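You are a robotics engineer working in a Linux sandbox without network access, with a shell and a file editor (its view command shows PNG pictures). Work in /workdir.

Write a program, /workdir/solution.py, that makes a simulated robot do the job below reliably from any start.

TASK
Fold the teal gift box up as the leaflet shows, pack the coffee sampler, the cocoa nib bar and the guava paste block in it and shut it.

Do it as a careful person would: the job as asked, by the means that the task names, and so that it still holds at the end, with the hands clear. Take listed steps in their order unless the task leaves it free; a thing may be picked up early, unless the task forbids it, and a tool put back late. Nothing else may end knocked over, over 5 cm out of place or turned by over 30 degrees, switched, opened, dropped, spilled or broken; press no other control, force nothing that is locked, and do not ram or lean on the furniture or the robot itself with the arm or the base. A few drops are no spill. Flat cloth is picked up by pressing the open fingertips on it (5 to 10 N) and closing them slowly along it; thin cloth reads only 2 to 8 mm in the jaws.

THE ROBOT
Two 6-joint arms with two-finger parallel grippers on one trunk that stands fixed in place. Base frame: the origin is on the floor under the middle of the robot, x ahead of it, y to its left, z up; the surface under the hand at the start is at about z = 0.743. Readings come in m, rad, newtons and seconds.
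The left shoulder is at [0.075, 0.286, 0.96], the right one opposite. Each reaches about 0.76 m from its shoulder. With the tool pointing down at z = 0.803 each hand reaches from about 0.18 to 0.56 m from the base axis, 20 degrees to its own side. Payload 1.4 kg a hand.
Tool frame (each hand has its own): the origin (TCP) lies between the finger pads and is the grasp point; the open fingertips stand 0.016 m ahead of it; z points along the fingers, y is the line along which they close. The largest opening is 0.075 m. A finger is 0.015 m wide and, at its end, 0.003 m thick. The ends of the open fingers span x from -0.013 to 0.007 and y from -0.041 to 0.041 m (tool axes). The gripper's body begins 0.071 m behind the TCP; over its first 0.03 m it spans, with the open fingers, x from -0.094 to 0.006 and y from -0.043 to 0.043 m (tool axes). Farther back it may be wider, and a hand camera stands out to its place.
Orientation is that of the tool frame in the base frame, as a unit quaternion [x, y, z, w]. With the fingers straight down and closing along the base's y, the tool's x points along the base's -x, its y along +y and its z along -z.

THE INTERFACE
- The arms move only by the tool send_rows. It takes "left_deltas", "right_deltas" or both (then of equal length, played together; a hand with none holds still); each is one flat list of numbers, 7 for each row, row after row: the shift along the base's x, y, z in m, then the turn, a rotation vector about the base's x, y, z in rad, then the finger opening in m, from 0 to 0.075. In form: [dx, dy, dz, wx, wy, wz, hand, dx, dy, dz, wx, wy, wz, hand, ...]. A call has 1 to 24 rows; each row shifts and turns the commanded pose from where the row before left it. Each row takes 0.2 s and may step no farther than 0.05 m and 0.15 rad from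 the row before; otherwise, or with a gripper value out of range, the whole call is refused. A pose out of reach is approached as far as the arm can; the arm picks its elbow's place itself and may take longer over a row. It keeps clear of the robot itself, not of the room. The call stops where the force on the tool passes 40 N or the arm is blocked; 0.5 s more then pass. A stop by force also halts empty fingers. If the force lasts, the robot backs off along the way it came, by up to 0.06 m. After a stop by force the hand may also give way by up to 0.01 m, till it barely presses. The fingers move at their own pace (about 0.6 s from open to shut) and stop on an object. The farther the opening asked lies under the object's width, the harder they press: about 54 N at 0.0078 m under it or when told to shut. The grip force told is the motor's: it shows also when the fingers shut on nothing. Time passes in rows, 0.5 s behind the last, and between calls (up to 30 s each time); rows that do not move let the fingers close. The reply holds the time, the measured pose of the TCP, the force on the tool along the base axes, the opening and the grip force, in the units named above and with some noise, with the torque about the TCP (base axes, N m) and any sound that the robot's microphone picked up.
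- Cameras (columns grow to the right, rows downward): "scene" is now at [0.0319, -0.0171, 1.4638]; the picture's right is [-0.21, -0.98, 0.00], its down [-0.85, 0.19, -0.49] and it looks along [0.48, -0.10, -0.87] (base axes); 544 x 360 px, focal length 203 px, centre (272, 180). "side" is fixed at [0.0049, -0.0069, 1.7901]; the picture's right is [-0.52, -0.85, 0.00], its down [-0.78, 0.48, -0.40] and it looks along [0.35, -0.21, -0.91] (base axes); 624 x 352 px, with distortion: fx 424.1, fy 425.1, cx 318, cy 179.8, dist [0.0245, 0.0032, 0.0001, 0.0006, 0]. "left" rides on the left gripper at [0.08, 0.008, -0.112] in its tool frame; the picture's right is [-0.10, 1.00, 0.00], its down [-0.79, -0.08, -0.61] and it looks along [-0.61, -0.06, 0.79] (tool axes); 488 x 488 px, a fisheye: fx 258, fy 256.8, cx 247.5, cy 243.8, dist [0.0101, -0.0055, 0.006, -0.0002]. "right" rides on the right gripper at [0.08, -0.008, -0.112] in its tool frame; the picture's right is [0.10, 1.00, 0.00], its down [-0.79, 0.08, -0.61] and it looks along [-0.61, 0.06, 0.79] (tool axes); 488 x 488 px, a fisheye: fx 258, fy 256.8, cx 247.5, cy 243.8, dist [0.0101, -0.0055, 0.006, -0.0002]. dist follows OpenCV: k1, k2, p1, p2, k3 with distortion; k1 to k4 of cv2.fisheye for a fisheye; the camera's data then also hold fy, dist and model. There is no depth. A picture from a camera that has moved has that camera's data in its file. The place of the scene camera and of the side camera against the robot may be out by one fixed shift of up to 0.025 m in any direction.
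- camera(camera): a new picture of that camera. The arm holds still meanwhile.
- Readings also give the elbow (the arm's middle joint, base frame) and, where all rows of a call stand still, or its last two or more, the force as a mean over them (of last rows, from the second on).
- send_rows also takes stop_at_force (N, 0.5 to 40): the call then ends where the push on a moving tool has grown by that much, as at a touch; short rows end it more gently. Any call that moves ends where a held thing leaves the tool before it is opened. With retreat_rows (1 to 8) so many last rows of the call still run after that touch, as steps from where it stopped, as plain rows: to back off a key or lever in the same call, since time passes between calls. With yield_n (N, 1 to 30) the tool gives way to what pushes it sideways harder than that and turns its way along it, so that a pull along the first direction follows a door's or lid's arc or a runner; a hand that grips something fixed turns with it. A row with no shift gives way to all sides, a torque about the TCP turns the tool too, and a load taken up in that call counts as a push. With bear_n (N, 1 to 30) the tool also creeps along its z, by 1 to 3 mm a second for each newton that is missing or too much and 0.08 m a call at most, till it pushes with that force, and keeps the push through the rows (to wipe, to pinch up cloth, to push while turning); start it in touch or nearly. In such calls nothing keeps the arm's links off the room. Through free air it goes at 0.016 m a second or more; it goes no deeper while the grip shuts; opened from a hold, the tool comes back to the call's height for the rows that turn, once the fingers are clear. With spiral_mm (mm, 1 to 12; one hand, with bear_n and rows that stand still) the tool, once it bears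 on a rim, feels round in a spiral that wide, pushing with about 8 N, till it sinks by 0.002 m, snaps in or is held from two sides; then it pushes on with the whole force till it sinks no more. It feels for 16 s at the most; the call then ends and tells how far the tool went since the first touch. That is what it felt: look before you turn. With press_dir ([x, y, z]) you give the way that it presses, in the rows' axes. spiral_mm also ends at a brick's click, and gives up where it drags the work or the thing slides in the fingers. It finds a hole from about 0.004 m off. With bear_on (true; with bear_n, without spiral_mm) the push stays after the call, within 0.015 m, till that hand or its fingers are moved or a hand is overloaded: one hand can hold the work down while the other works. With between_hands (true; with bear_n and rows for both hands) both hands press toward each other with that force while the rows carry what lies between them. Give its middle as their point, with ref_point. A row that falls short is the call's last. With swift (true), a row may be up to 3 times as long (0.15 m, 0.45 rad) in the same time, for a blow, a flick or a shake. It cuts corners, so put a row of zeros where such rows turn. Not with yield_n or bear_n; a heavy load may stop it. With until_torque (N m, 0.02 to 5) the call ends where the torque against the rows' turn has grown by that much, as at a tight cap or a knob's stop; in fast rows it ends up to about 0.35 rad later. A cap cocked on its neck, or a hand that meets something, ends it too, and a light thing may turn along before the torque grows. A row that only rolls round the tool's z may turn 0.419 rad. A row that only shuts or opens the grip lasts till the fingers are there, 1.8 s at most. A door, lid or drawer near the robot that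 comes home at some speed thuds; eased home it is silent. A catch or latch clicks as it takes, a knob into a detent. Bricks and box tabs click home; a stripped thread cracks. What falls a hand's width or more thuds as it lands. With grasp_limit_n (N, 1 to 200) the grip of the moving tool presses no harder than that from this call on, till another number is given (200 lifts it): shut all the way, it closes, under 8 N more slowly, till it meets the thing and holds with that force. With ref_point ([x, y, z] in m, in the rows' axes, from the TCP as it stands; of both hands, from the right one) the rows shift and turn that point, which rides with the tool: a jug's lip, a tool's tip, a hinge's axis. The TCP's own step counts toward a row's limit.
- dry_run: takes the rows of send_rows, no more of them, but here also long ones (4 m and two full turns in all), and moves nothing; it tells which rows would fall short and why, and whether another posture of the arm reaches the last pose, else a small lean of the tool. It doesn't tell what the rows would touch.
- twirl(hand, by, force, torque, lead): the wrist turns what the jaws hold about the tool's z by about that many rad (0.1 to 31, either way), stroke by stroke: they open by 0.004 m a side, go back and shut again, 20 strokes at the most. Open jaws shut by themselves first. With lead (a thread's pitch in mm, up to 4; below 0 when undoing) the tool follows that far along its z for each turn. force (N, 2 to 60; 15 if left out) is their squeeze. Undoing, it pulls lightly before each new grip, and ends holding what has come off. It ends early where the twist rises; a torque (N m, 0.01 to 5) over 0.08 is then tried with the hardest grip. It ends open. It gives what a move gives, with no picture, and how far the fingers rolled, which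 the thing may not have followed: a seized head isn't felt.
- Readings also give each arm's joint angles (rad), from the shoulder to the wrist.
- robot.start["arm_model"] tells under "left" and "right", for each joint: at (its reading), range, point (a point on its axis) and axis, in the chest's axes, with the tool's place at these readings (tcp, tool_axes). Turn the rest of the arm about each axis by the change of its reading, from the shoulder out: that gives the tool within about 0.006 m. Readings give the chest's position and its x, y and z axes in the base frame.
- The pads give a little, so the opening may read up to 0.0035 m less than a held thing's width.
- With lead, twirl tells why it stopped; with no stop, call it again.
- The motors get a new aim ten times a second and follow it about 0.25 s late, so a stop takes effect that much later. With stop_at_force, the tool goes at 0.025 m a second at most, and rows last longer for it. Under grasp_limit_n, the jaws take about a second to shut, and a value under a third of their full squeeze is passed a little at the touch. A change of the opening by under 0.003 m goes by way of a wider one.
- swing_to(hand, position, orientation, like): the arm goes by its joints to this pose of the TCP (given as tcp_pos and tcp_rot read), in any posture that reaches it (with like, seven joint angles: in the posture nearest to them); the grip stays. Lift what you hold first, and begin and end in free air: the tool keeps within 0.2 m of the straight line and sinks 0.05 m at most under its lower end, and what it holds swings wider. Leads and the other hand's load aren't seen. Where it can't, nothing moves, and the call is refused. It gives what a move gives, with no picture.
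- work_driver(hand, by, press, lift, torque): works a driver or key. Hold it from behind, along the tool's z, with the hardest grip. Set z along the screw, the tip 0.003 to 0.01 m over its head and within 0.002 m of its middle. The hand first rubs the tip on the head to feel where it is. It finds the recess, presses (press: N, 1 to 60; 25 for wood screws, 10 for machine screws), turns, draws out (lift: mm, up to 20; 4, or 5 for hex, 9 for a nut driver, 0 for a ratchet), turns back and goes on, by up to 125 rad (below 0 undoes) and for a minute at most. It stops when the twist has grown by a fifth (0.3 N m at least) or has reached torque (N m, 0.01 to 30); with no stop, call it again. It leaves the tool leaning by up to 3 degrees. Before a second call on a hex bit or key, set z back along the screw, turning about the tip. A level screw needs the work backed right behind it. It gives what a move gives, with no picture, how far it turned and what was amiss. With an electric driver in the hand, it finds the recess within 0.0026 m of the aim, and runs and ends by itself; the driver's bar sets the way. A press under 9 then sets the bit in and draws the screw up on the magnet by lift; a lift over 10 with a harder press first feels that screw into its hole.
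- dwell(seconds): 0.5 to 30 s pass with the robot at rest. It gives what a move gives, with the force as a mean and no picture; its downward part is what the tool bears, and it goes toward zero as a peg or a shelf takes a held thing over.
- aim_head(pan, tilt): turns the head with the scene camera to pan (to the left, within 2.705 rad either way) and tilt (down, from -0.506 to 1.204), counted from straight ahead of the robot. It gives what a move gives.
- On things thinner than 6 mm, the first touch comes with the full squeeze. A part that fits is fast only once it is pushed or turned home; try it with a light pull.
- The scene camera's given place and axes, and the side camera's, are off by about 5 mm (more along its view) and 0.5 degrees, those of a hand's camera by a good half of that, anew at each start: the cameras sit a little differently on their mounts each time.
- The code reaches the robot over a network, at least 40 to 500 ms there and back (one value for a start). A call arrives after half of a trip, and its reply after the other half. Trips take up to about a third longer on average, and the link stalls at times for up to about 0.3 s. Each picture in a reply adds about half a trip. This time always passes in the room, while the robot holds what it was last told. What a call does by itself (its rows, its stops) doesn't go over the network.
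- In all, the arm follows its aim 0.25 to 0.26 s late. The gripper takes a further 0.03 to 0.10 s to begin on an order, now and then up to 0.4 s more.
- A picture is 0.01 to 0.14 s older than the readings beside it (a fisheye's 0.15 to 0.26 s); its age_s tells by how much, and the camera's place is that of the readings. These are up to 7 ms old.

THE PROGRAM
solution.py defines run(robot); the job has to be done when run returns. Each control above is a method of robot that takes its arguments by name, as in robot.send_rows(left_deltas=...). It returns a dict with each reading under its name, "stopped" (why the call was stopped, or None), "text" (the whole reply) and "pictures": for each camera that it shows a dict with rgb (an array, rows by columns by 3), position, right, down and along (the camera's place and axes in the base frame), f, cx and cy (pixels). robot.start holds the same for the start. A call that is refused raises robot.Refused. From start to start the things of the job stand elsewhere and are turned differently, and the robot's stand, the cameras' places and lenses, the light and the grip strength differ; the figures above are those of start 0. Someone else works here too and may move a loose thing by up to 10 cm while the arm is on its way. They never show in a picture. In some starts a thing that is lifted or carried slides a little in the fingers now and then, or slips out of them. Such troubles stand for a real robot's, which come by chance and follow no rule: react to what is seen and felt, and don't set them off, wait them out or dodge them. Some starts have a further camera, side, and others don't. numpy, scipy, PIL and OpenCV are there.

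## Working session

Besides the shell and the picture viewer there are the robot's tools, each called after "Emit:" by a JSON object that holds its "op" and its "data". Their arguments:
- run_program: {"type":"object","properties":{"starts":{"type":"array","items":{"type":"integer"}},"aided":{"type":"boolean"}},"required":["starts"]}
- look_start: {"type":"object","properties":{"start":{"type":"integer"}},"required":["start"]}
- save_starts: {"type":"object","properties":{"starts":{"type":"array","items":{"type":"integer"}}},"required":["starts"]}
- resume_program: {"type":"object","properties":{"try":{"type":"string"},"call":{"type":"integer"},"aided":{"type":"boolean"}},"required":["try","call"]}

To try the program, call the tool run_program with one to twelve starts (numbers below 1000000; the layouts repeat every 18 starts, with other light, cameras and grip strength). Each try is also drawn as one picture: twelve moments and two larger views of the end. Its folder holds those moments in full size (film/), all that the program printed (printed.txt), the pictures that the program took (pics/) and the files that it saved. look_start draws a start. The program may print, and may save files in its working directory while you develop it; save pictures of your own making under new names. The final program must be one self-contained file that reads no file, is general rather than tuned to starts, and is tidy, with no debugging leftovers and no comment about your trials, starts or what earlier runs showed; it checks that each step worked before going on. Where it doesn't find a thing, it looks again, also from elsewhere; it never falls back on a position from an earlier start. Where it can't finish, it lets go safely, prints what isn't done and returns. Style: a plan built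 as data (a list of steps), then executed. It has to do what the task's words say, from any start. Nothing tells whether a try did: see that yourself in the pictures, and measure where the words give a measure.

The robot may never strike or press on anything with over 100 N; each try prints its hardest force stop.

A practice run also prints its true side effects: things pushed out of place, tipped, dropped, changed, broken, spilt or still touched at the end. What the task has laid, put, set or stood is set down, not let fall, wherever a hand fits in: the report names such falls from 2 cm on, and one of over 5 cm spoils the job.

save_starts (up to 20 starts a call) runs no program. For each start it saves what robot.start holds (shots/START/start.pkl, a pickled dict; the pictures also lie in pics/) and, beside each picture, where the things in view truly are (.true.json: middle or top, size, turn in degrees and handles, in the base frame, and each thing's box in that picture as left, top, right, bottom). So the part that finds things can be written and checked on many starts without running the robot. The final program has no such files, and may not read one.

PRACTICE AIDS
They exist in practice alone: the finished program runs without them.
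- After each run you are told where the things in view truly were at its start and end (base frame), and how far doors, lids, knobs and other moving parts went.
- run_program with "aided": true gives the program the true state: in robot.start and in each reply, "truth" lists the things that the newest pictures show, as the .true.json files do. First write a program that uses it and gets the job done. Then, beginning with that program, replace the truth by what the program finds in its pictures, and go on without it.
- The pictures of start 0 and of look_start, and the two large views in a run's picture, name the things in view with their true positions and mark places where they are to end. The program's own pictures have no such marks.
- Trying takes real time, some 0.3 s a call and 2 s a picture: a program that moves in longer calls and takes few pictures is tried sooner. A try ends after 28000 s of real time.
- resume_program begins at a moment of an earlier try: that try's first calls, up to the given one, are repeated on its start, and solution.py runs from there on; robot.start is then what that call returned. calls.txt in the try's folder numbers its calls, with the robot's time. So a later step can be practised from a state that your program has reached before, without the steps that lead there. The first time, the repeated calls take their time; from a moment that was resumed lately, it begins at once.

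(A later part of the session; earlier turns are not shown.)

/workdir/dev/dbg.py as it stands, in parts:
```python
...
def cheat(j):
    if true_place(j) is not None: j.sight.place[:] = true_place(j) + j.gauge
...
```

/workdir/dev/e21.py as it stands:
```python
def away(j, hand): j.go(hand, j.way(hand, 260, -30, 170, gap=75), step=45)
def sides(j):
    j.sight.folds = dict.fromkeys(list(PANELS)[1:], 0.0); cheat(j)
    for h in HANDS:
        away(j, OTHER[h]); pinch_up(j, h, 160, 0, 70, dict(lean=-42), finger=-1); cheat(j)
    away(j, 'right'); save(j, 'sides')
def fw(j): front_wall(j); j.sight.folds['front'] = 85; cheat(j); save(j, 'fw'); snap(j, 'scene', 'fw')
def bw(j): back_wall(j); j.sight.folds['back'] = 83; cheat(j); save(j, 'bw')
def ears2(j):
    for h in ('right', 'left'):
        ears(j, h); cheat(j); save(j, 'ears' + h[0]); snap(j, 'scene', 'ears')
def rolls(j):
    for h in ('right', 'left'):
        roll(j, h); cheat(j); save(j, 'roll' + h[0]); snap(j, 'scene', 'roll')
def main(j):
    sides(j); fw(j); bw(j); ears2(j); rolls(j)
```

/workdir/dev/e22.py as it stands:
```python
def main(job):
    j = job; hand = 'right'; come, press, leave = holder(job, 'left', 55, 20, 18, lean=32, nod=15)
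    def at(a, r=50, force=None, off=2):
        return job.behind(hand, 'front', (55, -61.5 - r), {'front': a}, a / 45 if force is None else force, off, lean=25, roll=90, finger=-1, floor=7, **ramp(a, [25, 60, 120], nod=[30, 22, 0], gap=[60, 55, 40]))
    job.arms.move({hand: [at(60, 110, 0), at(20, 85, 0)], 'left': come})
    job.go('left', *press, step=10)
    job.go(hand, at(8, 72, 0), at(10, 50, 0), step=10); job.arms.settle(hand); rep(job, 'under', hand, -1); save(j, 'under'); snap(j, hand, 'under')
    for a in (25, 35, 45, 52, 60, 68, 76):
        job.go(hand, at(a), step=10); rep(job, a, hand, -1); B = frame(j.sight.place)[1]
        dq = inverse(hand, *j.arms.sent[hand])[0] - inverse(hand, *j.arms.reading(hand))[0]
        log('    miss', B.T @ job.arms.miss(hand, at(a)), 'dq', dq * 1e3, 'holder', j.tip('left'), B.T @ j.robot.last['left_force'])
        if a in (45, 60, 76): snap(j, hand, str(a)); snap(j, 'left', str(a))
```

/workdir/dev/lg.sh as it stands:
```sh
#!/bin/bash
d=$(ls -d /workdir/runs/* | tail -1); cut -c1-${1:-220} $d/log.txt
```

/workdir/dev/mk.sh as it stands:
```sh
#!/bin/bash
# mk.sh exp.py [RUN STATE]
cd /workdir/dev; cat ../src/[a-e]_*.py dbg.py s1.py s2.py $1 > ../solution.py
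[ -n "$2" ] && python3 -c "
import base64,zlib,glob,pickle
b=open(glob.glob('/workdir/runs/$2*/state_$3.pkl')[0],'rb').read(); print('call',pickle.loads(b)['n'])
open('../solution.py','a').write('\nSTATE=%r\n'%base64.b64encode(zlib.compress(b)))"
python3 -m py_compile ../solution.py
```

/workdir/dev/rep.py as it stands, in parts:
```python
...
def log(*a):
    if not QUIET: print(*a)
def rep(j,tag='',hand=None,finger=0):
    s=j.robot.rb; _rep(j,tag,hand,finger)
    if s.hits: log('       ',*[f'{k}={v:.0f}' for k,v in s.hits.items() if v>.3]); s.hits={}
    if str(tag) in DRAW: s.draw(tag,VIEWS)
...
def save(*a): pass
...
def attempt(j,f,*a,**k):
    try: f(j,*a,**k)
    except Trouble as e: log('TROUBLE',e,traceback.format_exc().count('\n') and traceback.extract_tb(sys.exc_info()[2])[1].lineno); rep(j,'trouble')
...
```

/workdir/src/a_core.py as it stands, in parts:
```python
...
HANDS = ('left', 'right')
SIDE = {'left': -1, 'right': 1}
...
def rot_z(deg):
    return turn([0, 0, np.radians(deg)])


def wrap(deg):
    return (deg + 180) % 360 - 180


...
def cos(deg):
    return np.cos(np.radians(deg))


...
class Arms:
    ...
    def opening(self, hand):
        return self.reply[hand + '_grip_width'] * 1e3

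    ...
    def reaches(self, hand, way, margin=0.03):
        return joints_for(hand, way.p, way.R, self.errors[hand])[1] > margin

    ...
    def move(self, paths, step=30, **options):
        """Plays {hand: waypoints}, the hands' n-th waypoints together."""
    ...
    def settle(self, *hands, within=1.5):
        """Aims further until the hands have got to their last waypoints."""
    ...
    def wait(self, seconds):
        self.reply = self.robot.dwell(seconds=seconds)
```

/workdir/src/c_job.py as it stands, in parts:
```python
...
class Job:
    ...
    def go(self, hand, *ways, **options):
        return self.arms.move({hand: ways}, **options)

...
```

```bash
cd /workdir; ls runs | tail -8; ls pics; cat dev/rep.py | head -150; cat dev/v.py
```

```text
028_start4
029_start4
030_start4
031_start4
032_start4
033_start4
034_start4
035_start4
a.png
b.png
m0.png
m1.png
"""My own rough physics stand-in (from measured sizes), for designing moves."""
import mujoco,sys,pickle,glob,os,io,traceback
SRC=''.join(open(f).read() for f in sorted(glob.glob('/workdir/src/[a-e]_*.py')))
exec(SRC)
np.set_printoptions(precision=1,suppress=True,linewidth=200)
from scipy.spatial import ConvexHull
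S=lambda v:' '.join(f'{x:.6g}' for x in np.ravel(v))
def panels():
    P=[('base',None,(0,0),None,[(-96.6,-60),(96.6,-60),(96.6,60),(-96.6,60)])]
    R=lambda x0,x1,y0,y1:[(x0,y0),(x1,y0),(x1,y1),(x0,y1)]
    P+=[('front wall','base',(0,-61.5),(-1,0,0),R(-93.5,93.5,-125.3,-63)),('back wall','base',(0,61.5),(1,0,0),R(-93.5,93.5,63,125.1)),
        ('lid','back wall',(0,126.6),(1,0,0),R(-85.7,85.7,128.1,244.6)),('tuck flap','lid',(0,246.1),(1,0,0),[(-81,247.6),(81,247.6),(81,286),(72,301.5),(63,304),(-63,304),(-72,301.5),(-81,286)])]
    for s,n in((1,'right'),(-1,'left')):
        M=lambda p:[(s*x,y) for x,y in p]; ax=(0,-s,0)
        for t,w in((-1,'front'),(1,'back')): P.append((f'{n} {w} ear',w+' wall',(s*95,0),ax,M([(x,t*y) for x,y in[(96.5,64),(147,64),(150,67),(150,107.5),(126,122),(96.5,124)]])))
        P+=[(n+' outer wall','base',(s*98.1,0),ax,M(R(99.6,161.7,-62.5,62.5))),(n+' wall top',n+' outer wall',(s*163.2,0),ax,M(R(164.7,168.5,-58.7,58.7))),
            (n+' inner wall',n+' wall top',(s*170,0),ax,M([(171.5,-58.7),(230,-56),(230,56),(171.5,58.7)])),
            (n+' lid wing','lid',(s*87.2,0),ax,M([(88.7,128.5),(99,131.5),(110,137.5),(120,147),(128,157),(141,179),(141,219),(88.7,238)]))]
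    return P
PAN=panels(); SEC=[(0,-9,4,2),(28,-36,5,6.5),(45,-60,5,14),(58,-92,6,21),(80,-92,6,24)]
GOODS={'coffee sampler':(46,85,20),'cocoa nib bar':(40,88,16),'guava paste block':(42,70,17)}
def build(place,goods,mu):
    meshes=[]; verts={}
    def mesh(name,v,attr): v=np.array(v,float)/1e3; meshes.append(f'<mesh name="{name}" vertex="{S(v)}"/>'); return f'<geom name="{name}" type="mesh" mesh="{name}" {attr}/>'
    def panel(name):
        _,par,o,ax,poly=next(p for p in PAN if p[0]==name); po=next((p[2] for p in PAN if p[0]==par),None)
        g=mesh(name,[(x-o[0],y-o[1],z) for x,y in poly for z in(-1.5,1.5)],'density="160" contype="1" conaffinity="1"'); kids=''.join(panel(p[0]) for p in PAN if p[1]==name)
        if par is None: return f'<body name="base" pos="{place[0]/1e3} {place[1]/1e3} 0.7445" euler="0 0 {np.radians(place[2])}"><freejoint/>{g}{kids}</body>'
        L=np.ptp(np.array(poly)@np.abs(ax[:2])); k=0.4*L/190; hi=1.65 if 'top' in name or 'inner' in name else 3.05
        return f'<body name="{name}" pos="{(o[0]-po[0])/1e3} {(o[1]-po[1])/1e3} 0"><joint name="{name}" axis="{S(ax)}" stiffness="{k}" damping="{k*.03}" armature="2e-5" range="-1.7 {hi}"/>{g}{kids}</body>'
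    def arm(h):
        q0=np.array([0,0,np.pi/2,0,np.pi/2,0]); p,R,P,A=forward(h,q0); x=''; prev=np.zeros(3)
        for i in range(6):
            kp=STIFFNESS[i]/1e3; x+=f'<body name="{h}{i}" pos="{S((P[i]-prev)/1e3)}"><inertial pos="0 0 0" mass="{[1,1,1,.4,.3,.3][i]}" diaginertia=".002 .002 .002"/><joint name="{h}{i}" axis="{S(A[i])}" stiffness="{kp}" damping="{kp*.07}" frictionloss="{kp*STICTION[i]}" solreffriction=".004 1" solimpfriction=".99 .999 .001" armature="{.03 if i<3 else .003}"/>'; prev=P[i]
            if i in(3,4): x+=f'<geom name="{h[0]}wrist{i}" type="sphere" size=".04" contype="1" conaffinity="1"/>'
        a='contype="1" conaffinity="1" mass=".03"'; x+=f'<body name="{h}" pos="{S((p-prev)/1e3)}" quat="{S(np.roll(Rotation.from_matrix(R).as_quat(),1))}">'
        bx=lambda n,x0,x1,y0,y1,h0,h1:mesh(h[0]+n,[(X,Y,16-H) for X in(x0,x1) for Y in(y0,y1) for H in(h0,h1)],a); c=-8*SIDE[h]
        x+=bx('palm',-94,6,-43,43,84,117)+bx('motor',-74,-14,-30,30,117,160)+bx('cam',66,106,c-17,c+17,116,156)+bx('stalk',-14,70,c-8,c+8,135,152)
        for s in(1,-1):
            x+=f'<body name="{h}f{s}"><joint name="{h}f{s}" type="slide" axis="0 {s} 0" range="-.001 .0376" damping="150" armature="1"/>'
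            for i in range(4): x+=mesh(f'{h[0]}F{"+" if s*-SIDE[h]>0 else "-"}{i}',[(X,s*Y,16-H) for H,x0,x1,t in SEC[i:i+2] for X in(x0,x1) for Y in(0,t)],a+f' friction="{mu[1]}"')
            x+='</body>'
        return x+'</body>'*7
    body=panel('base')+arm('left')+arm('right')
    for n,(x,y,a) in goods.items(): body+=f'<body name="{n}" pos="{x/1e3} {y/1e3} {.743+GOODS[n][2]/2e3}" euler="0 0 {np.radians(a)}"><freejoint/><geom name="{n}" type="box" size="{S(np.array(GOODS[n])/2e3)}" mass=".05"/></body>'
    eq=''.join(f'<joint joint1="{h}f1" joint2="{h}f-1" solref=".004 1"/>' for h in HANDS); ex=''.join(f'<exclude body1="{h}f1" body2="{h}f-1"/><exclude body1="{h}" body2="{h}4"/><exclude body1="{h}" body2="{h}3"/><exclude body1="{h}3" body2="{h}4"/><exclude body1="{h} outer wall" body2="{h} inner wall"/>' for h in HANDS)
    return f'''<mujoco><compiler angle="radian"/><option timestep="0.001" integrator="implicitfast" cone="elliptic" impratio="10"/><default><geom friction="{mu[0]}" solref=".003 1" solimp=".99 .999 .0005"/></default><asset>{''.join(meshes)}</asset>
<worldbody><geom name="table" type="plane" size="1 1 .1" pos="0 0 .743" friction="{mu[2]}"/><geom name="platform" type="box" size=".15 .5 .008" pos="0 0 .885"/>{body}</worldbody><equality>{eq}</equality><contact>{ex}</contact></mujoco>'''
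short=lambda n:''.join(w[0] for w in n.split()).upper() if ' ' in n else n
class Sim:
    Refused=RuntimeError
    def __init__(s,place=(350,0,-90),folds={},goods={},seed=None,mu=(.5,.75,.35),err=1.):
        s.m=m=mujoco.MjModel.from_xml_string(build(place,goods,mu)); s.d=d=mujoco.MjData(m); s.goods=goods
        s.cr=[p[0] for p in PAN[1:]]; s.ci=np.array([m.joint(n).qposadr[0] for n in s.cr]); s.cmd={}; s.lim=dict(left=54.,right=54.); s.g={}; s.hits={}; s.frames=[]; s.lock=set(); s.off={}
        s.q0=np.array([0,0,np.pi/2,0,np.pi/2,0]); s.qi={h:m.joint(h+'0').qposadr[0]+np.arange(6) for h in HANDS}; s.vi={h:m.joint(h+'0').dofadr[0]+np.arange(6) for h in HANDS}
        for n,a in folds.items(): i=s.ci[[short(c) for c in s.cr].index(n)]; d.qpos[i]=m.qpos_spring[i]=np.radians(a)
        rng=np.random.default_rng(seed)
        for h in HANDS:
            s.cmd[h]=(np.array([300,-290.*SIDE[h],960]),DOWN); q=inverse(h,*s.cmd[h])[0]; d.qpos[s.qi[h]]=m.qpos_spring[s.qi[h]]=q-s.q0; s.g[h]=75
            for f in(1,-1): d.joint(f'{h}f{f}').qpos=.0375
            s.off[h]=np.zeros(6) if seed is None else rng.normal(size=6)*[.003,.002,.002,.004,.004,.008]*err
        s.gj={h:[m.joint(f'{h}f{f}') for f in(1,-1)] for h in HANDS}; s.armv=np.concatenate([np.r_[s.vi[h],[j.dofadr[0] for j in s.gj[h]]] for h in HANDS]); s.names=[m.geom(i).name for i in range(m.ngeom)]
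        s.aim={h:d.qpos[s.qi[h]].copy() for h in HANDS}; mujoco.mj_forward(m,d); s.tick(10); s.start=s.reply()
    def force(s,h):
        q=s.d.qpos[s.qi[h]]; p,R,P,A=forward(h,q+s.q0); J=np.vstack([np.cross(A,p-P).T/1e3,A.T]); return -np.linalg.lstsq(J.T,STIFFNESS/1e3*(s.m.qpos_spring[s.qi[h]]-q-.07*s.d.qvel[s.vi[h]]),rcond=.01)[0]
    def tick(s,n):
        m,d=s.m,s.d; f=np.zeros(6)
        for _ in range(n):
            d.qfrc_applied[s.armv]=d.qfrc_bias[s.armv]
            for h in HANDS:
                m.qpos_spring[s.qi[h]]+=(s.aim[h]-m.qpos_spring[s.qi[h]])*.07; g=sum(d.qpos[j.qposadr[0]] for j in s.gj[h])*1e3; e=s.g[h]-g-(8 if s.g[h]<.5 else 0)
                for j in s.gj[h]: d.qfrc_applied[j.dofadr[0]]+=np.clip(e*(3 if abs(e)<2 else 6.9),-s.lim[h],20)
            th=d.qpos[s.ci]; st=m.qpos_spring[s.ci]; y=.24; tgt=np.where(th>y,.57*(th-y),-9); slow=np.where(th>y,.6*(th-.045),-9)
            st=np.maximum(st,tgt); st+=np.maximum(slow-st,0)*.01/3; st=np.where(th<st-y*1.5,st-(st-y*1.5-th)*.01,st)
            for h in HANDS:
                i=[s.cr.index(f'{h} {n}') for n in('outer wall','wall top','inner wall')]
                if h in s.lock or th[i].min()>1.47 and th[i].sum()>4.62: s.lock.add(h); st[i]=np.pi/2; m.jnt_stiffness[[m.joint(s.cr[k]).id for k in i]]=5
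            m.qpos_spring[s.ci]=st; mujoco.mj_step(m,d,10)
            if _%5==0:
                for k,(a,b) in enumerate(d.contact.geom):
                    a,b=s.names[a],s.names[b]; hand=lambda n:n[0] in'lr' and ' ' not in n and n!='lid'
                    if hand(b): a,b=b,a
                    if hand(a): mujoco.mj_contactForce(m,d,k,f); key=(a[:3] if a[1]=='F' and a[3] in'01' else a)+':'+short(b); s.hits[key]=max(s.hits.get(key,0),f[0])
    def reply(s,stopped=None):
        d=s.d; r=dict(time=d.time,stopped=stopped,text=stopped or'',pictures={})
        for h in HANDS:
            p,R=forward(h,d.qpos[s.qi[h]]+s.q0-s.off[h])[:2]; F=s.force(h); r.update({h+'_tcp_pos':p/1e3,h+'_tcp_rot':Rotation.from_matrix(R).as_quat(),h+'_force':F[:3],h+'_torque':F[3:],h+'_grip_width':sum(d.qpos[j.qposadr[0]] for j in s.gj[h]),h+'_grip_force':0})
        T=[]
        for n in['base',*s.goods]: b=d.body(n); R=b.xmat.reshape(3,3); T.append(dict(name='teal gift box' if n=='base' else n,centre=b.xpos.round(4),yaw=round(np.degrees(np.arctan2(R[1,0],R[0,0])),1),tilt=int(np.degrees(np.arccos(min(1,R[2,2]))))))
        r['truth']=T+[dict(name='teal gift box '+n,now=np.degrees(d.qpos[i])) for n,i in zip(s.cr,s.ci)]; return r
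    def send_rows(s,grasp_limit_n=None,**k):
        D={h:np.reshape(k[h+'_deltas'],(-1,7)) for h in HANDS if h+'_deltas' in k}; s.tick(10)
        for i in range(len(next(iter(D.values())))):
            for t in range(2):
                for h,r in D.items():
                    if grasp_limit_n: s.lim[h]=min(54,grasp_limit_n*.8)
                    p,R=s.cmd[h]; s.cmd[h]=(p+r[i,:3]*500,turn(r[i,3:6]/2)@R); s.aim[h]=inverse(h,*s.cmd[h])[0]-s.q0+s.off[h]; s.g[h]=r[i,6]*1e3
                s.tick(10)
            if any(np.linalg.norm(s.force(h)[:3])>40 for h in HANDS):
                for h in HANDS: s.aim[h]=s.d.qpos[s.qi[h]].copy(); s.cmd[h]=forward(h,s.aim[h]+s.q0-s.off[h])[:2]
                s.tick(50); return s.reply(f'force stop in row {i}')
            if len(D[h])<3 and i==len(D[h])-1 and any(abs(s.g[h]-sum(s.d.qpos[j.qposadr[0]] for j in s.gj[h])*1e3)>3 for h in D): s.tick(80)
        s.tick(50); return s.reply()
    def dwell(s,seconds):
        s.tick(50); th=s.d.qpos[s.ci]; st=s.m.qpos_spring[s.ci]; s.m.qpos_spring[s.ci]=st+np.maximum(np.where(th>.24,.6*(th-.045),-9)-st,0)*(1-np.exp(-seconds/3)); s.tick(30); s.d.time+=seconds; return s.reply()
    def camera(s,camera): return {'pictures':{camera:None}}
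    def aim_head(s,**k): return s.reply()
    def draw(s,tag,views=((-60,25),)):
        m,d=s.m,s.d; c=d.body('base').xpos+[0,0,.07]; out=[]
        for az,el in views:
            V=rot_x(el-90)@rot_z(90+az); im=np.full((300,380,3),235,np.uint8); Z=np.full((300,380),-9.)
            for g in range(2,m.ngeom):
                if m.geom_type[g]==7: i=m.geom_dataid[g]; v=m.mesh_vert[m.mesh_vertadr[i]:][:m.mesh_vertnum[i]]
                elif m.geom_type[g]==6: v=np.array([[a,b,e] for a in(-1,1) for b in(-1,1) for e in(-1,1)])*m.geom_size[g]
                else: continue
                v=(v@d.geom_xmat[g].reshape(3,3).T+d.geom_xpos[g]-c)@V.T; H=ConvexHull(v); n=s.names[g]; col=np.array((200,190,60) if n in s.cr+['base'] else (60,60,220) if n in s.goods else (120,120,120) if n[0]=='r' else (110,150,190))
                for t,e in zip(H.simplices,H.equations):
                    if e[2]<.02: continue
                    k=np.zeros((300,380),np.uint8); cv2.fillConvexPoly(k,np.int32(v[t,:2]*[850,-850]+[190,160]),1); y,x=np.nonzero(k); z=np.minimum(-(e[0]*(x-190)/850-e[1]*(y-160)/850+e[3])/e[2],v[t,2].max()); ok=z>Z[y,x]
                    Z[y[ok],x[ok]]=z[ok]; im[y[ok],x[ok]]=col*(.65+.35*e[:3]@[.4,.7,.6])
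            im[(np.abs(cv2.Laplacian(Z,-1))>.012)]=30; cv2.putText(im,str(tag),(3,14),0,.5,(0,0,0)); s.frames.append(im)
DBG=open('/workdir/dev/dbg.py').read(); exec(DBG); _rep=rep; QUIET=False; DRAW=(); VIEWS=((-60,25),)
def log(*a):
    if not QUIET: print(*a)
def rep(j,tag='',hand=None,finger=0):
    s=j.robot.rb; _rep(j,tag,hand,finger)
    if s.hits: log('       ',*[f'{k}={v:.0f}' for k,v in s.hits.items() if v>.3]); s.hits={}
    if str(tag) in DRAW: s.draw(tag,VIEWS)
def snap(*a): pass
def save(*a): pass
def start(**k):
    j=begin(Sim(**k)); j.sight.state[:]=0; j.gauge=np.zeros(3); cheat(j)
    for h in HANDS: j.arms.restart(h,75)
    return j
def show(j,cols=4):
    F=j.robot.rb.frames
    if F: F+=[F[0]*0]*(-len(F)%cols); cv2.imwrite('/workdir/pics/a.png',np.vstack([np.hstack(F[i:i+cols]) for i in range(0,len(F),cols)]))
def setq(j,folds=None,**ways):
    s=j.robot.rb; m,d=s.m,s.d; mg=9
    if folds is not None:
        d.qpos[s.ci]=0
        for n,a in folds.items(): d.qpos[s.ci[[short(c) for c in s.cr].index(n)]]=np.radians(a)
    for h,w in ways.items():
        q,k=inverse(h,w.p,w.R); mg=min(mg,k); d.qpos[s.qi[h]]=q-s.q0
        for f in(1,-1): d.joint(f'{h}f{f}').qpos=w.grip/2e3
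    mujoco.mj_kinematics(m,d); return mg
def clr(j,h,skip=(),other=False):
    s=j.robot.rb; m,d=s.m,s.d; N=s.names; hand=lambda n:n[0] in'lr' and ' ' not in n and n!='lid'; out=[]
    A=[i for i,n in enumerate(N) if hand(n) and n[0]==h[0]]; B=[i for i,n in enumerate(N) if not hand(n) or other and n[0]!=h[0]]
    for a in A:
import sys,glob,pickle,cv2,numpy as np
def lastrun(): return sorted(glob.glob('/workdir/runs/*'),key=lambda p:int(p.split('/')[-1].split('_')[0]))[-1]
def mont(ims,cols,w=None):
    H=max(i.shape[0] for i in ims);W=max(i.shape[1] for i in ims)
    ims=[cv2.copyMakeBorder(i,0,H-i.shape[0],0,W-i.shape[1],0) for i in ims]
    while len(ims)%cols: ims.append(np.zeros_like(ims[0]))
    return np.vstack([np.hstack(ims[i:i+cols]) for i in range(0,len(ims),cols)])
if __name__=='__main__':
    d=lastrun() if sys.argv[1]=='-' else glob.glob('/workdir/runs/'+sys.argv[1]+'*')[0]
    fs=sorted(glob.glob(d+'/shot*.pkl')); cols=int(sys.argv[2]); sc=float(sys.argv[3])
    sel=sys.argv[4:]
    if sel:
        out=[]
        for a in sel:
            if a[0].isdigit():
                lo,hi=(a.split('-')+[a])[:2]; out+=[f for f in fs if int(lo)<=int(f.split('shot')[-1][:3])<=int(hi)]
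            else: out+=[f for f in fs if a in f.split('/')[-1]]
        fs=out
    ims=[]
    for f in fs:
        r=pickle.load(open(f,'rb')); n,c=list(r['pictures'].items())[0]; im=c['rgb']
        if n in('left','right'): im=im[:400]
        im=(255*(im/255.)**0.8).astype(np.uint8)
        k=sc*488/im.shape[1]
        im=cv2.resize(im,None,fx=k,fy=k,interpolation=cv2.INTER_CUBIC if k>1 else cv2.INTER_AREA)
        cv2.putText(im,f.split('/')[-1][4:-4],(3,14),0,0.5,(255,255,0),1); ims.append(im)
    cv2.imwrite('/workdir/pics/a.png',mont(ims,cols)[...,::-1])
```

View /workdir/start0/pics/000_side.png

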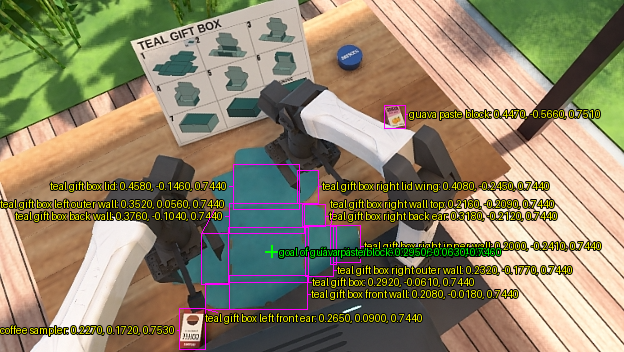

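```bash
cd /workdir/dev; tail -n +150 rep.py; cat e13.py; cat > s3.py <<'EOF'

def drag(job, goal, press=10):
    """Both hands press on the flat blank and slide it to a new place."""
    start = job.sight.place.copy(); change = np.r_[goal[:2] - start[:2], wrap(goal[2] - start[2])]
    def spot(hand, t):
        return start[:2] + change[:2] * t + rot_z(change[2] * (t - 0.5))[:2, :2] @ [0, -SIDE[hand] * 100]
    def at(hand, t, Z, force=0, pull=0, floor=0):
        x, y = spot(hand, t); along = spot(hand, t + 0.01) - (x, y); along /= np.linalg.norm(along)
        way = job.way(hand, 0, 0, Z, nod=np.interp(x, [450, 600], [0, 30]), lean=8, place=(x, y, -90), floor=floor)
        return way._replace(push=np.r_[along * force * pull, -force])
    job.arms.move({h: [at(h, 0, 90), at(h, 0, 12)] for h in HANDS}, step=45)
    job.arms.move({h: [at(h, 0, -1, floor=-9), at(h, 0, 3, press)] for h in HANDS}, step=10)
    job.arms.move({h: [at(h, t, 3, press, 0.35) for t in np.linspace(0, 1, 5)] + [at(h, 1, 3, press)] for h in HANDS}, step=12)
    job.arms.move({h: [at(h, 1, 6), at(h, 1, 20), at(h, 1, 90)] for h in HANDS})
    job.sight.place[:] = start + change

def ratchet(job, hand='left', X=62):
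    def at(Z, press=0, tilt=0, gap=75, grip=None):
        return job.way(hand, X, -54.5, Z, roll=90, nod=-tilt, finger=1, gap=gap, grip=grip, push=(0, 0, -press), floor=-9)
    rise = next(n for n in range(44, 0, -2) if job.arms.reaches(hand, at(3, 0, n, 62), 0.1)); log('rise', rise)
    job.go(hand, at(90), at(20))
    rest = 0
    for k in range(7):
        low = -2.5 if rest < 8 else 2
        job.go(hand, at(9, 0, low), step=10); job.arms.settle(hand)
        job.go(hand, at(-1, 0, low), at(-1, 0, low), at(3, 22 if rest < 8 else 15, low), step=10); rep(job, 'land', hand, 1)
        grip = 64 * cos(rest) - 8
        while True:
            job.go(hand, *[at(3, 22, low, grip + 12 * (grip > 0), grip)] * 3, grasp_limit_n=15); gap = job.arms.opening(hand); rep(job, f'shut {grip:.0f}', hand, 1)
            if gap > grip + 3 or rest < 20 or grip == 0: break
            grip = max(grip - 12, 0)
        job.go(hand, at(3, 20, rise, gap, grip)); rep(job, 'risen', hand, 1)
        held = job.arms.opening(hand) > grip + 2 or grip == 0
        if held and k: job.arms.wait(7); rep(job, 'held', hand, 1)
        if grip == 0:
            job.go(hand, at(3, 10, 0, gap, grip), at(5, 0, 0, 40), at(5, 0, 0, 40), at(90, 0, 0, 40)); rep(job, 'rest', hand, 1)
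            return
        job.go(hand, at(3, 15, rise / 2, gap, grip), at(4, 5, rise / 3, gap, 75), at(9, 0, rise / 4), at(12, 0, 0)); rep(job, 'rest', hand, 1)
        rest = max(rest, 0.57 * (rest + rise - 5) if held and k else 10 * held)
EOF
sed -i 's/dbg.py s1.py s2.py/dbg.py s1.py s2.py s3.py/' mk.sh
./sim.sh <<'EOF'
exec(open('s1.py').read()+open('s2.py').read()+open('s3.py').read()+open('e21.py').read())
j=start(place=(370,-21,-84),folds={'RIW':8,'RWT':8,'LIW':8,'LWT':8})
def f(j):
    drag(j,np.array([305,0,-90])); rep(j,'dragged'); away(j,'right'); ratchet(j)
attempt(j,f)
EOF
```

```text
    for a in A:
        for b in B:
            if b>0 and np.linalg.norm(d.geom_xpos[a]-d.geom_xpos[b])>m.geom_rbound[a]+m.geom_rbound[b]+.03: continue
            key=N[a][1:]+':'+short(N[b])
            v=mujoco.mj_geomDistance(m,d,a,b,.04,None)*1e3
            if N[a][1]=='F' and N[a][3]=='0' and (short(N[b]) in skip or b==0) and v>-1: continue
            out.append((round(v,1),key))
    return sorted(out)
SHORT={'front':'FW','back':'BW','lid':'lid','tuck':'TF',**{f'{h} {a}':h[0].upper()+b for h in HANDS for a,b in(('front ear','FE'),('back ear','BE'),('wing','LW'),('outer','OW'),('top','WT'),('inner','IW'))}}
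def dp(j,hand,steps,wayf,foldf,skip,leans,nods,rolls,cap=14,smooth=.04,others={},most=99):
    import itertools
    G=np.array(list(itertools.product(leans,nods,rolls)),float); Rs=Rotation.from_matrix([j.way(hand,0,0,0,lean=a,nod=b,roll=c).R for a,b,c in G]).as_quat(); D=np.degrees(2*np.arccos(np.clip(np.abs(Rs@Rs.T),0,1)))
    def one(a,g):
        mg=setq(j,{SHORT[k]:v for k,v in {**j.sight.folds,**foldf(a)}.items()},**others,**{hand:wayf(a,lean=g[0],nod=g[1],roll=g[2])})
        return mg,([x for x in clr(j,hand,skip,bool(others)) if x[0]!=0]+[(40,'')] if mg>.1 else [(-30,'ik')])
    cost=0; back=[]
    for a in steps:
        c=np.array([(cap-min(cap,cl[0][0],mg*50))**2/cap for mg,cl in(one(a,g) for g in G)])
        T=np.add(cost,np.zeros(len(G)))[:,None]+smooth*D**2/30+(D>most)*99; back.append(T.argmin(0)); cost=T.min(0)+c
    k=cost.argmin(); out=[]
    for b in back[::-1]: out.append(G[k]); k=b[k]
    for a,g in zip(steps,out[::-1]): mg,cl=one(a,g); print(a,'lean,nod,roll',g,round(mg,2),cl[:3])
def attempt(j,f,*a,**k):
    try: f(j,*a,**k)
    except Trouble as e: log('TROUBLE',e,traceback.format_exc().count('\n') and traceback.extract_tb(sys.exc_info()[2])[1].lineno); rep(j,'trouble')
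if __name__=='__main__': exec(sys.stdin.read())

def main(j):
    W=j.way; j.park(); j.find_blank(); log(j.sight.note,j.sight.place)
    j.calibrate([((130,-20,150),dict(lean=10)),((110,40,110),dict(lean=25,roll=70))],place=(340,0,-90)); log(j.sight.note,j.sight.place); gauge(j)
    h='right'; goal=np.array([350.,0,-90])
    j.go('left',W('left',260,0,150,gap=75,place=goal),step=45)
    j.go(h,W(h,0,0,40,gap=75)); j.go(h,W(h,0,0,3,gap=75),W(h,0,0,3,gap=75,push=(0,0,-8)),step=12); rep(j,'press',h)
    d=rot_z(-90).T@np.r_[(goal-j.sight.place)[:2],0]; d*=3/np.linalg.norm(d)
    j.go(h,W(h,0,0,3,gap=75,push=d+(0,0,-8)),W(h,0,0,3,gap=75,push=d+(0,0,-8),place=goal),step=12); rep(j,'drag',h)
    p,R=j.arms.pose(h); j.go(h,Way(p,R,75,np.zeros(3)),Way(p+[0,0,60],R,75,np.zeros(3))); rep(j,'up',h)
    j.sight.box_moved(20,4); cheat(j)
    j.calibrate([((110,-40,130),dict(lean=5)),((170,0,50),dict(lean=-10)),((90,-90,60),dict(lean=20,roll=90)),((120,90,60),dict(lean=35,nod=15))]); log(j.sight.note,j.sight.place); gauge(j)
    j.go('left',W('left',260,0,150,gap=75),step=45)
    j.go(h,W(h,45,-54.5,25,roll=90,gap=75,finger=1)); save(j,'cal'); snap(j,h,'above')
    P=dict(roll=90,gap=75,finger=1,nod=2.3)
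    j.go(h,W(h,45,-54.5,3,**P),W(h,45,-54.5,3,push=(0,0,-20),**P),step=8); rep(j,'land',h,1); log(j.tip(h,-1)); snap(j,h,'land')
    P.update(gap=71,grip=0)
    j.go(h,W(h,45,-54.5,3,push=(0,0,-20),**P),W(h,45,-54.5,3,push=(0,0,-20),**P),grasp_limit_n=12); j.arms.reply=j.robot.dwell(seconds=1); rep(j,'shut',h,1); log(j.robot.last['right_grip_force']); snap(j,h,'shut')
    for n in(-4,-10,-20,-30,-40):
        P.update(nod=n); j.go(h,W(h,45,-54.5,3,push=(0,0,-20),**P)); rep(j,f'nod{n}',h,1)
    snap(j,h,'top'); P.update(grip=75)
    j.go(h,W(h,45,-54.5,3,push=(0,0,-5),**P),W(h,45,-54.5,3,push=(0,0,-5),**P),W(h,45,-75,50,**P)); rep(j,'rest',h,1); snap(j,h,'rest')
4 dragged  box[329  -5 -86] LIW=8 LWT=8 RIW=8 RWT=8
        rF-:ROW=35 lF-:LOW=23
rise 44
8 land l[ 61 -55   3] g74 box[329  -5 -86] LIW=8 LWT=8 RIW=8 RWT=8
        lF-:table=8 lF+:FW=10
9 shut 56 l[ 61 -59   3] g56 box[326  -5 -86] LIW=8 LWT=8 RIW=8 RWT=8
        lF-:table=7 lF+:FW=21
10 risen l[ 61 -59   4] g54 box[326  -5 -86] LIW=8 LWT=8 RIW=8 RWT=8
        lF+:FW=12
11 rest l[ 62 -55  12] g75 box[326  -5 -86] LIW=8 LWT=8 RIW=8 RWT=8
        lF+:FW=12
13 land l[ 60 -55   3] g74 box[326  -5 -86] LIW=8 LWT=8 RIW=8 RWT=8
        lF-:table=10 lF+:FW=9
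14 shut 56 l[ 60 -59   3] g56 box[323  -5 -85] LIW=8 LWT=8 RIW=8 RWT=8
        lF-:table=8 lF+:FW=22
15 risen l[ 60 -58   4] g54 box[323  -5 -85] LIW=8 LWT=8 RIW=8 RWT=8
        lF+:FW=24
16 rest l[ 62 -55  12] g75 box[323  -5 -86] LIW=8 LWT=8 RIW=8 RWT=8
        lF+:FW=23
18 land l[ 60 -55   3] g74 box[323  -5 -86] LIW=8 LWT=8 RIW=8 RWT=8
        lF-:table=10 lF+:FW=9
19 shut 56 l[ 60 -59   3] g57 box[320  -4 -85] LIW=8 LWT=8 RIW=8 RWT=8
        lF-:table=8 lF+:FW=23 lF-:FW=2
20 risen l[ 60 -59   4] g54 box[320  -4 -85] LIW=8 LWT=8 RIW=8 RWT=8
        lF+:FW=23 lF-:FW=4
21 rest l[ 62 -55  12] g75 box[320  -4 -85] LIW=8 LWT=8 RIW=8 RWT=8
        lF+:FW=23
23 land l[ 60 -55   3] g74 box[320  -4 -85] LIW=8 LWT=8 RIW=8 RWT=8
        lF-:table=10 lF+:FW=9
24 shut 56 l[ 60 -59   3] g60 box[317  -4 -85] LIW=8 LWT=8 RIW=8 RWT=8
        lF-:table=8 lF+:FW=27 lF-:FW=12
25 risen l[ 61 -57   7] g58 box[317  -4 -85] FW=47 LIW=8 LWT=8 RIW=8 RWT=8
        lF+:FW=28 lF-:FW=19
26 held l[ 61 -57   7] g58 box[317  -4 -85] FW=47 LIW=8 LWT=8 RIW=8 RWT=8
        lF+:FW=19 lF-:FW=19
27 rest l[ 62 -55  12] g75 box[317  -4 -85] FW=26 LIW=8 LWT=8 RIW=8 RWT=8
        lF+:FW=22 lF-:FW=19
29 land l[ 61 -54   3] g75 box[317  -4 -85] FW=26 LIW=8 LWT=8 RIW=8 RWT=8
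30 shut 51 l[ 61 -54   3] g59 box[317  -4 -85] FW=27 LIW=8 LWT=8 RIW=8 RWT=8
        lF+:FW=15 lF-:FW=12
31 risen l[ 62 -53   4] g57 box[317  -4 -85] FW=71 LIW=8 LWT=8 RIW=8 RWT=8
        lF+:FW=39 lF-:FW=19
32 held l[ 62 -53   4] g56 box[317  -4 -85] FW=72 LIW=8 LWT=8 RIW=8 RWT=8
        lF+:FW=11 lF-:FW=19
33 rest l[ 62 -55  12] g75 box[318  -4 -85] FW=41 LIW=8 LWT=8 RIW=8 RWT=8
        lF+:FW=12 lF-:FW=19
35 land l[ 61 -53   3] g75 box[318  -4 -85] FW=41 LIW=8 LWT=8 RIW=8 RWT=8
        lF+:FW=3
36 shut 44 l[ 61 -53   3] g46 box[318  -4 -85] FW=47 LIW=8 LWT=8 RIW=8 RWT=8
        lF+:FW=13 lF-:FW=5
37 shut 32 l[ 61 -53   3] g34 box[317  -5 -85] FW=61 LIW=8 LWT=8 RIW=8 RWT=8
        lF+:FW=24 lF-:FW=13 lF-2:FW=9
38 shut 20 l[ 61 -53   3] g24 box[316  -5 -86] FW=71 LIW=8 LWT=8 RIW=8 RWT=8
        lF+:FW=27 lF-2:FW=94 lF-3:FW=119
39 risen l[ 62 -51   4] g20 box[316  -5 -86] FW=116 LIW=8 LWT=8 RIW=8 RWT=8
        lF+:FW=70 lF-2:FW=96 lF-3:FW=121
40 rest l[ 62 -55  12] g75 box[316  -5 -86] FW=60 LIW=8 LWT=8 RIW=8 RWT=8
        lF+:FW=23 lF-2:FW=8
42 land l[ 61 -53   3] g75 box[316  -5 -86] FW=60 LIW=8 LWT=8 RIW=8 RWT=8
43 shut 44 l[ 61 -53   3] g45 box[316  -5 -86] FW=60 LIW=8 LWT=8 RIW=8 RWT=8
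        lF+:FW=4
44 shut 32 l[ 61 -53   3] g33 box[316  -5 -86] FW=63 LIW=8 LWT=8 RIW=8 RWT=8
        lF+:FW=9 lF-2:FW=1
45 shut 20 l[ 61 -53   3] g21 box[315  -6 -86] FW=74 LIW=8 LWT=8 RIW=8 RWT=8
        lF+:FW=22 lF-2:FW=19 lF-3:FW=26
46 shut 8 l[ 61 -53   3] g9 box[315  -6 -87] FW=85 LIW=8 LWT=8 RIW=8 RWT=8
        lF+:FW=26 lF-3:FW=4
47 shut 0 l[ 61 -54   3] g3 box[313  -8 -88] FW=92 LIW=8 LWT=8 RIW=8 RWT=8
        lF+:FW=6 lF-3:FW=7 lF+2:FW=2 lF+3:FW=2 lF-2:FW=6 lF-:FW=5
48 risen l[ 61 -51   4] g3 box[313  -8 -88] FW=132 LFE=-11 LIW=8 LWT=8 RFE=-11 RIW=8 RWT=8
        lF+2:FW=3 lF+3:FW=2 lF-2:FW=9 lF-3:FW=15 lF+:FW=209
49 held l[ 61 -51   4] g3 box[313  -8 -88] FW=132 LFE=-11 LIW=8 LWT=8 RFE=-11 RIW=8 RWT=8
        lF+:FW=73 lF-2:FW=9 lF-3:FW=10 lF+2:FW=2 lF+3:FW=1
50 rest l[ 62 -54  89] g40 box[312  -9 -89] FW=77 LIW=8 LWT=8 RIW=8 RWT=8
        lF+:FW=19 lF-2:FW=8 lF-3:FW=14 lF+2:FW=7 lF+3:FW=4 lF-:FW=17
```

```bash
cd /workdir/dev; cat > e23.py <<'EOF'
def away(j, hand): j.go(hand, j.way(hand, 260, -30, 170, gap=75), step=45)
def main(j):
    cheat(j)
    for k in range(2):
        drag(j, np.array([312, 0, -90])); cheat(j); rep(j, 'dragged', 'right')
    save(j, 'dragged'); away(j, 'right'); ratchet(j); cheat(j); save(j, 'ratchet')
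EOF
./mk.sh e23.py 035 sides; cat ../runs/035*/calls.txt | sed -n '40,45p' | cut -c1-150
```

```text
call 43
40 77.5 s send_rows
41 80.2 s send_rows
42 83.2 s send_rows
43 84.9 s send_rows
44 89.8 s send_rows
45 91.2 s send_rows
```

Emit:
{"op": "resume_program", "data": {"try": "035_start4", "call": 43, "aided": true}}

```text
start 4: the program ran to its end; ended at 114 s after 14 calls; force stops 0; side effects: none; picture: runs/036_start4/film.png
truly, at the start (base frame, m): teal gift box middle [0.388, -0.04, 0.744], turned -82.0 degrees; coffee sampler middle [0.506, 0.228, 0.753], turned -143.0 degrees; teal gift box inside top [0.392, -0.039, 0.746], turned -82.0 degrees; cocoa nib bar middle [0.626, 0.323, 0.751], turned -95.0 degrees; guava paste block middle [0.291, -0.434, 0.751], turned -54.0 degrees; teal gift box right front ear middle [0.313, -0.174, 0.744], turned to -0.0 degrees (shut 90.0, open 0.0); teal gift box front wall middle [0.295, -0.052, 0.744], turned to 0.0 degrees (shut 90.0, open 0.0); teal gift box right outer wall middle [0.406, -0.169, 0.744], turned to -0.0 degrees (shut 90.0, open 0.0); teal gift box right wall top middle [0.411, -0.205, 0.744], turned to 0.0 degrees (shut 90.0, open 0.0); teal gift box right inner wall middle [0.416, -0.24, 0.744], turned to 0.0 degrees (shut 90.0, open 0.0); teal gift box right back ear middle [0.497, -0.148, 0.744], turned to 0.0 degrees (shut 90.0, open 0.0); teal gift box left front ear middle [0.28, 0.069, 0.744], turned to -0.0 degrees (shut 90.0, open 0.0); teal gift box back wall middle [0.482, -0.026, 0.744], turned to -0.0 degrees (shut 90.0, open 0.0); teal gift box left outer wall middle [0.37, 0.09, 0.745], turned to 0.0 degrees (shut 90.0, open 0.0); teal gift box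 left wall top middle [0.365, 0.126, 0.745], turned to 0.0 degrees (shut 90.0, open 0.0); teal gift box left back ear middle [0.463, 0.095, 0.744], turned to 0.0 degrees (shut 90.0, open 0.0)
truly, at the end (base frame, m): teal gift box middle [0.322, -0.008, 0.745], turned -88.0 degrees; coffee sampler middle [0.506, 0.228, 0.753], turned -143.0 degrees; teal gift box inside top [0.326, -0.008, 0.746], turned -88.0 degrees; cocoa nib bar middle [0.626, 0.323, 0.751], turned -95.0 degrees; guava paste block middle [0.291, -0.434, 0.751], turned -54.0 degrees; teal gift box left front ear middle [0.225, 0.111, 0.745], turned to 0.0 degrees (shut 90.0, open 0.0); teal gift box front wall middle [0.229, -0.011, 0.745], turned to 0.1 degrees (shut 90.0, open 0.0); teal gift box left outer wall middle [0.318, 0.123, 0.745], turned to -0.0 degrees (shut 90.0, open 0.0); teal gift box left wall top middle [0.316, 0.159, 0.745], turned to 0.6 degrees (shut 90.0, open 0.0); teal gift box left inner wall middle [0.315, 0.193, 0.754], turned to 17.3 degrees (shut 90.0, open 0.0); teal gift box right inner wall middle [0.33, -0.209, 0.754], turned to 16.2 degrees (shut 90.0, open 0.0); teal gift box right front ear middle [0.234, -0.134, 0.745], turned to 0.0 degrees (shut 90.0, open 0.0); teal gift box left back ear middle [0.411, 0.118, 0.745], turned to 0.0 degrees (shut 90.0, open 0.0); teal gift box back wall middle [0.416, -0.004, 0.745], turned to -0.0 degrees (shut 90.0, open 0.0); teal gift box right wall top middle [0.328, -0.175, 0.745], turned to 0.5 degrees (shut 90.0, open 0.0); teal gift box right outer wall middle [0.327, -0.139, 0.744], turned to -0.0 degrees (shut 90.0, open 0.0)
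truly, parts that move: teal gift box right front ear turns from 90 (shut) to 0 (open) degrees: -0 at the start, -0 to -0 on the way, 0 at the end; teal gift box front wall turns from 90 (shut) to 0 (open) degrees: 0 at the start, 0 to 0.1 on the way, 0.1 at the end; teal gift box right outer wall turns from 90 (shut) to 0 (open) degrees: -0 at the start, -0.2 to -0 on the way, -0 at the end; teal gift box right wall top turns from 90 (shut) to 0 (open) degrees: 0 at the start, 0 to 5.3 on the way, 0.5 at the end; teal gift box right inner wall turns from 90 (shut) to 0 (open) degrees: 0 at the start, 0 to 42 on the way, 16.2 at the end; teal gift box right back ear turns from 90 (shut) to 0 (open) degrees: 0 at the start, 0 to 0.1 on the way, 0.1 at the end; teal gift box left front ear turns from 90 (shut) to 0 (open) degrees: -0 at the start, -0 to -0 on the way, 0 at the end; teal gift box back wall turns from 90 (shut) to 0 (open) degrees: -0 at the start, -0 to -0 on the way, -0 at the end
```

```bash
cd /workdir/dev; ./lg.sh 150
```

```text
47 dragged r[ 94 -28  91] g0 F[ 1  0 -4] box[332 -12 -87] LIW=17 RIW=16
51 dragged r[ 98 -14  90] g0 F[ 0  1 -4] box[322  -8 -88] LIW=17 RIW=16
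== state dragged at call 51 t=103
rise 44
  !54 t=111 left hand out of reach, approached as far as the arm can: row 1 (row 1: the arm would meet the robot's body; s stopped in row 1 (left hand
EXC Trouble("stopped in row 1 (left hand): the arm was blocked (arm near the robot's body); the commanded pose is now the measured one") ['main:738', 
54 exc l[  62 -131   19] g75 F[ 1  1 -1] box[322  -8 -88] LIW=17 RIW=16
   other finger [ 62.7 -55.8  19. ]
55 exc r[223 -28 171] g75 F[ 0  1 -1] box[322  -8 -88] LIW=17 RIW=16
   other finger [297.6 -28.7 170.8]
end t= 111.2
```

```bash
cd /workdir/dev; grep -l dry_run *.py; grep -n -B3 -A8 dry_run e22.py | cut -c1-220 | head -40; python3 v.py - 2 1.3 scene left
```

```text
stub.py
```

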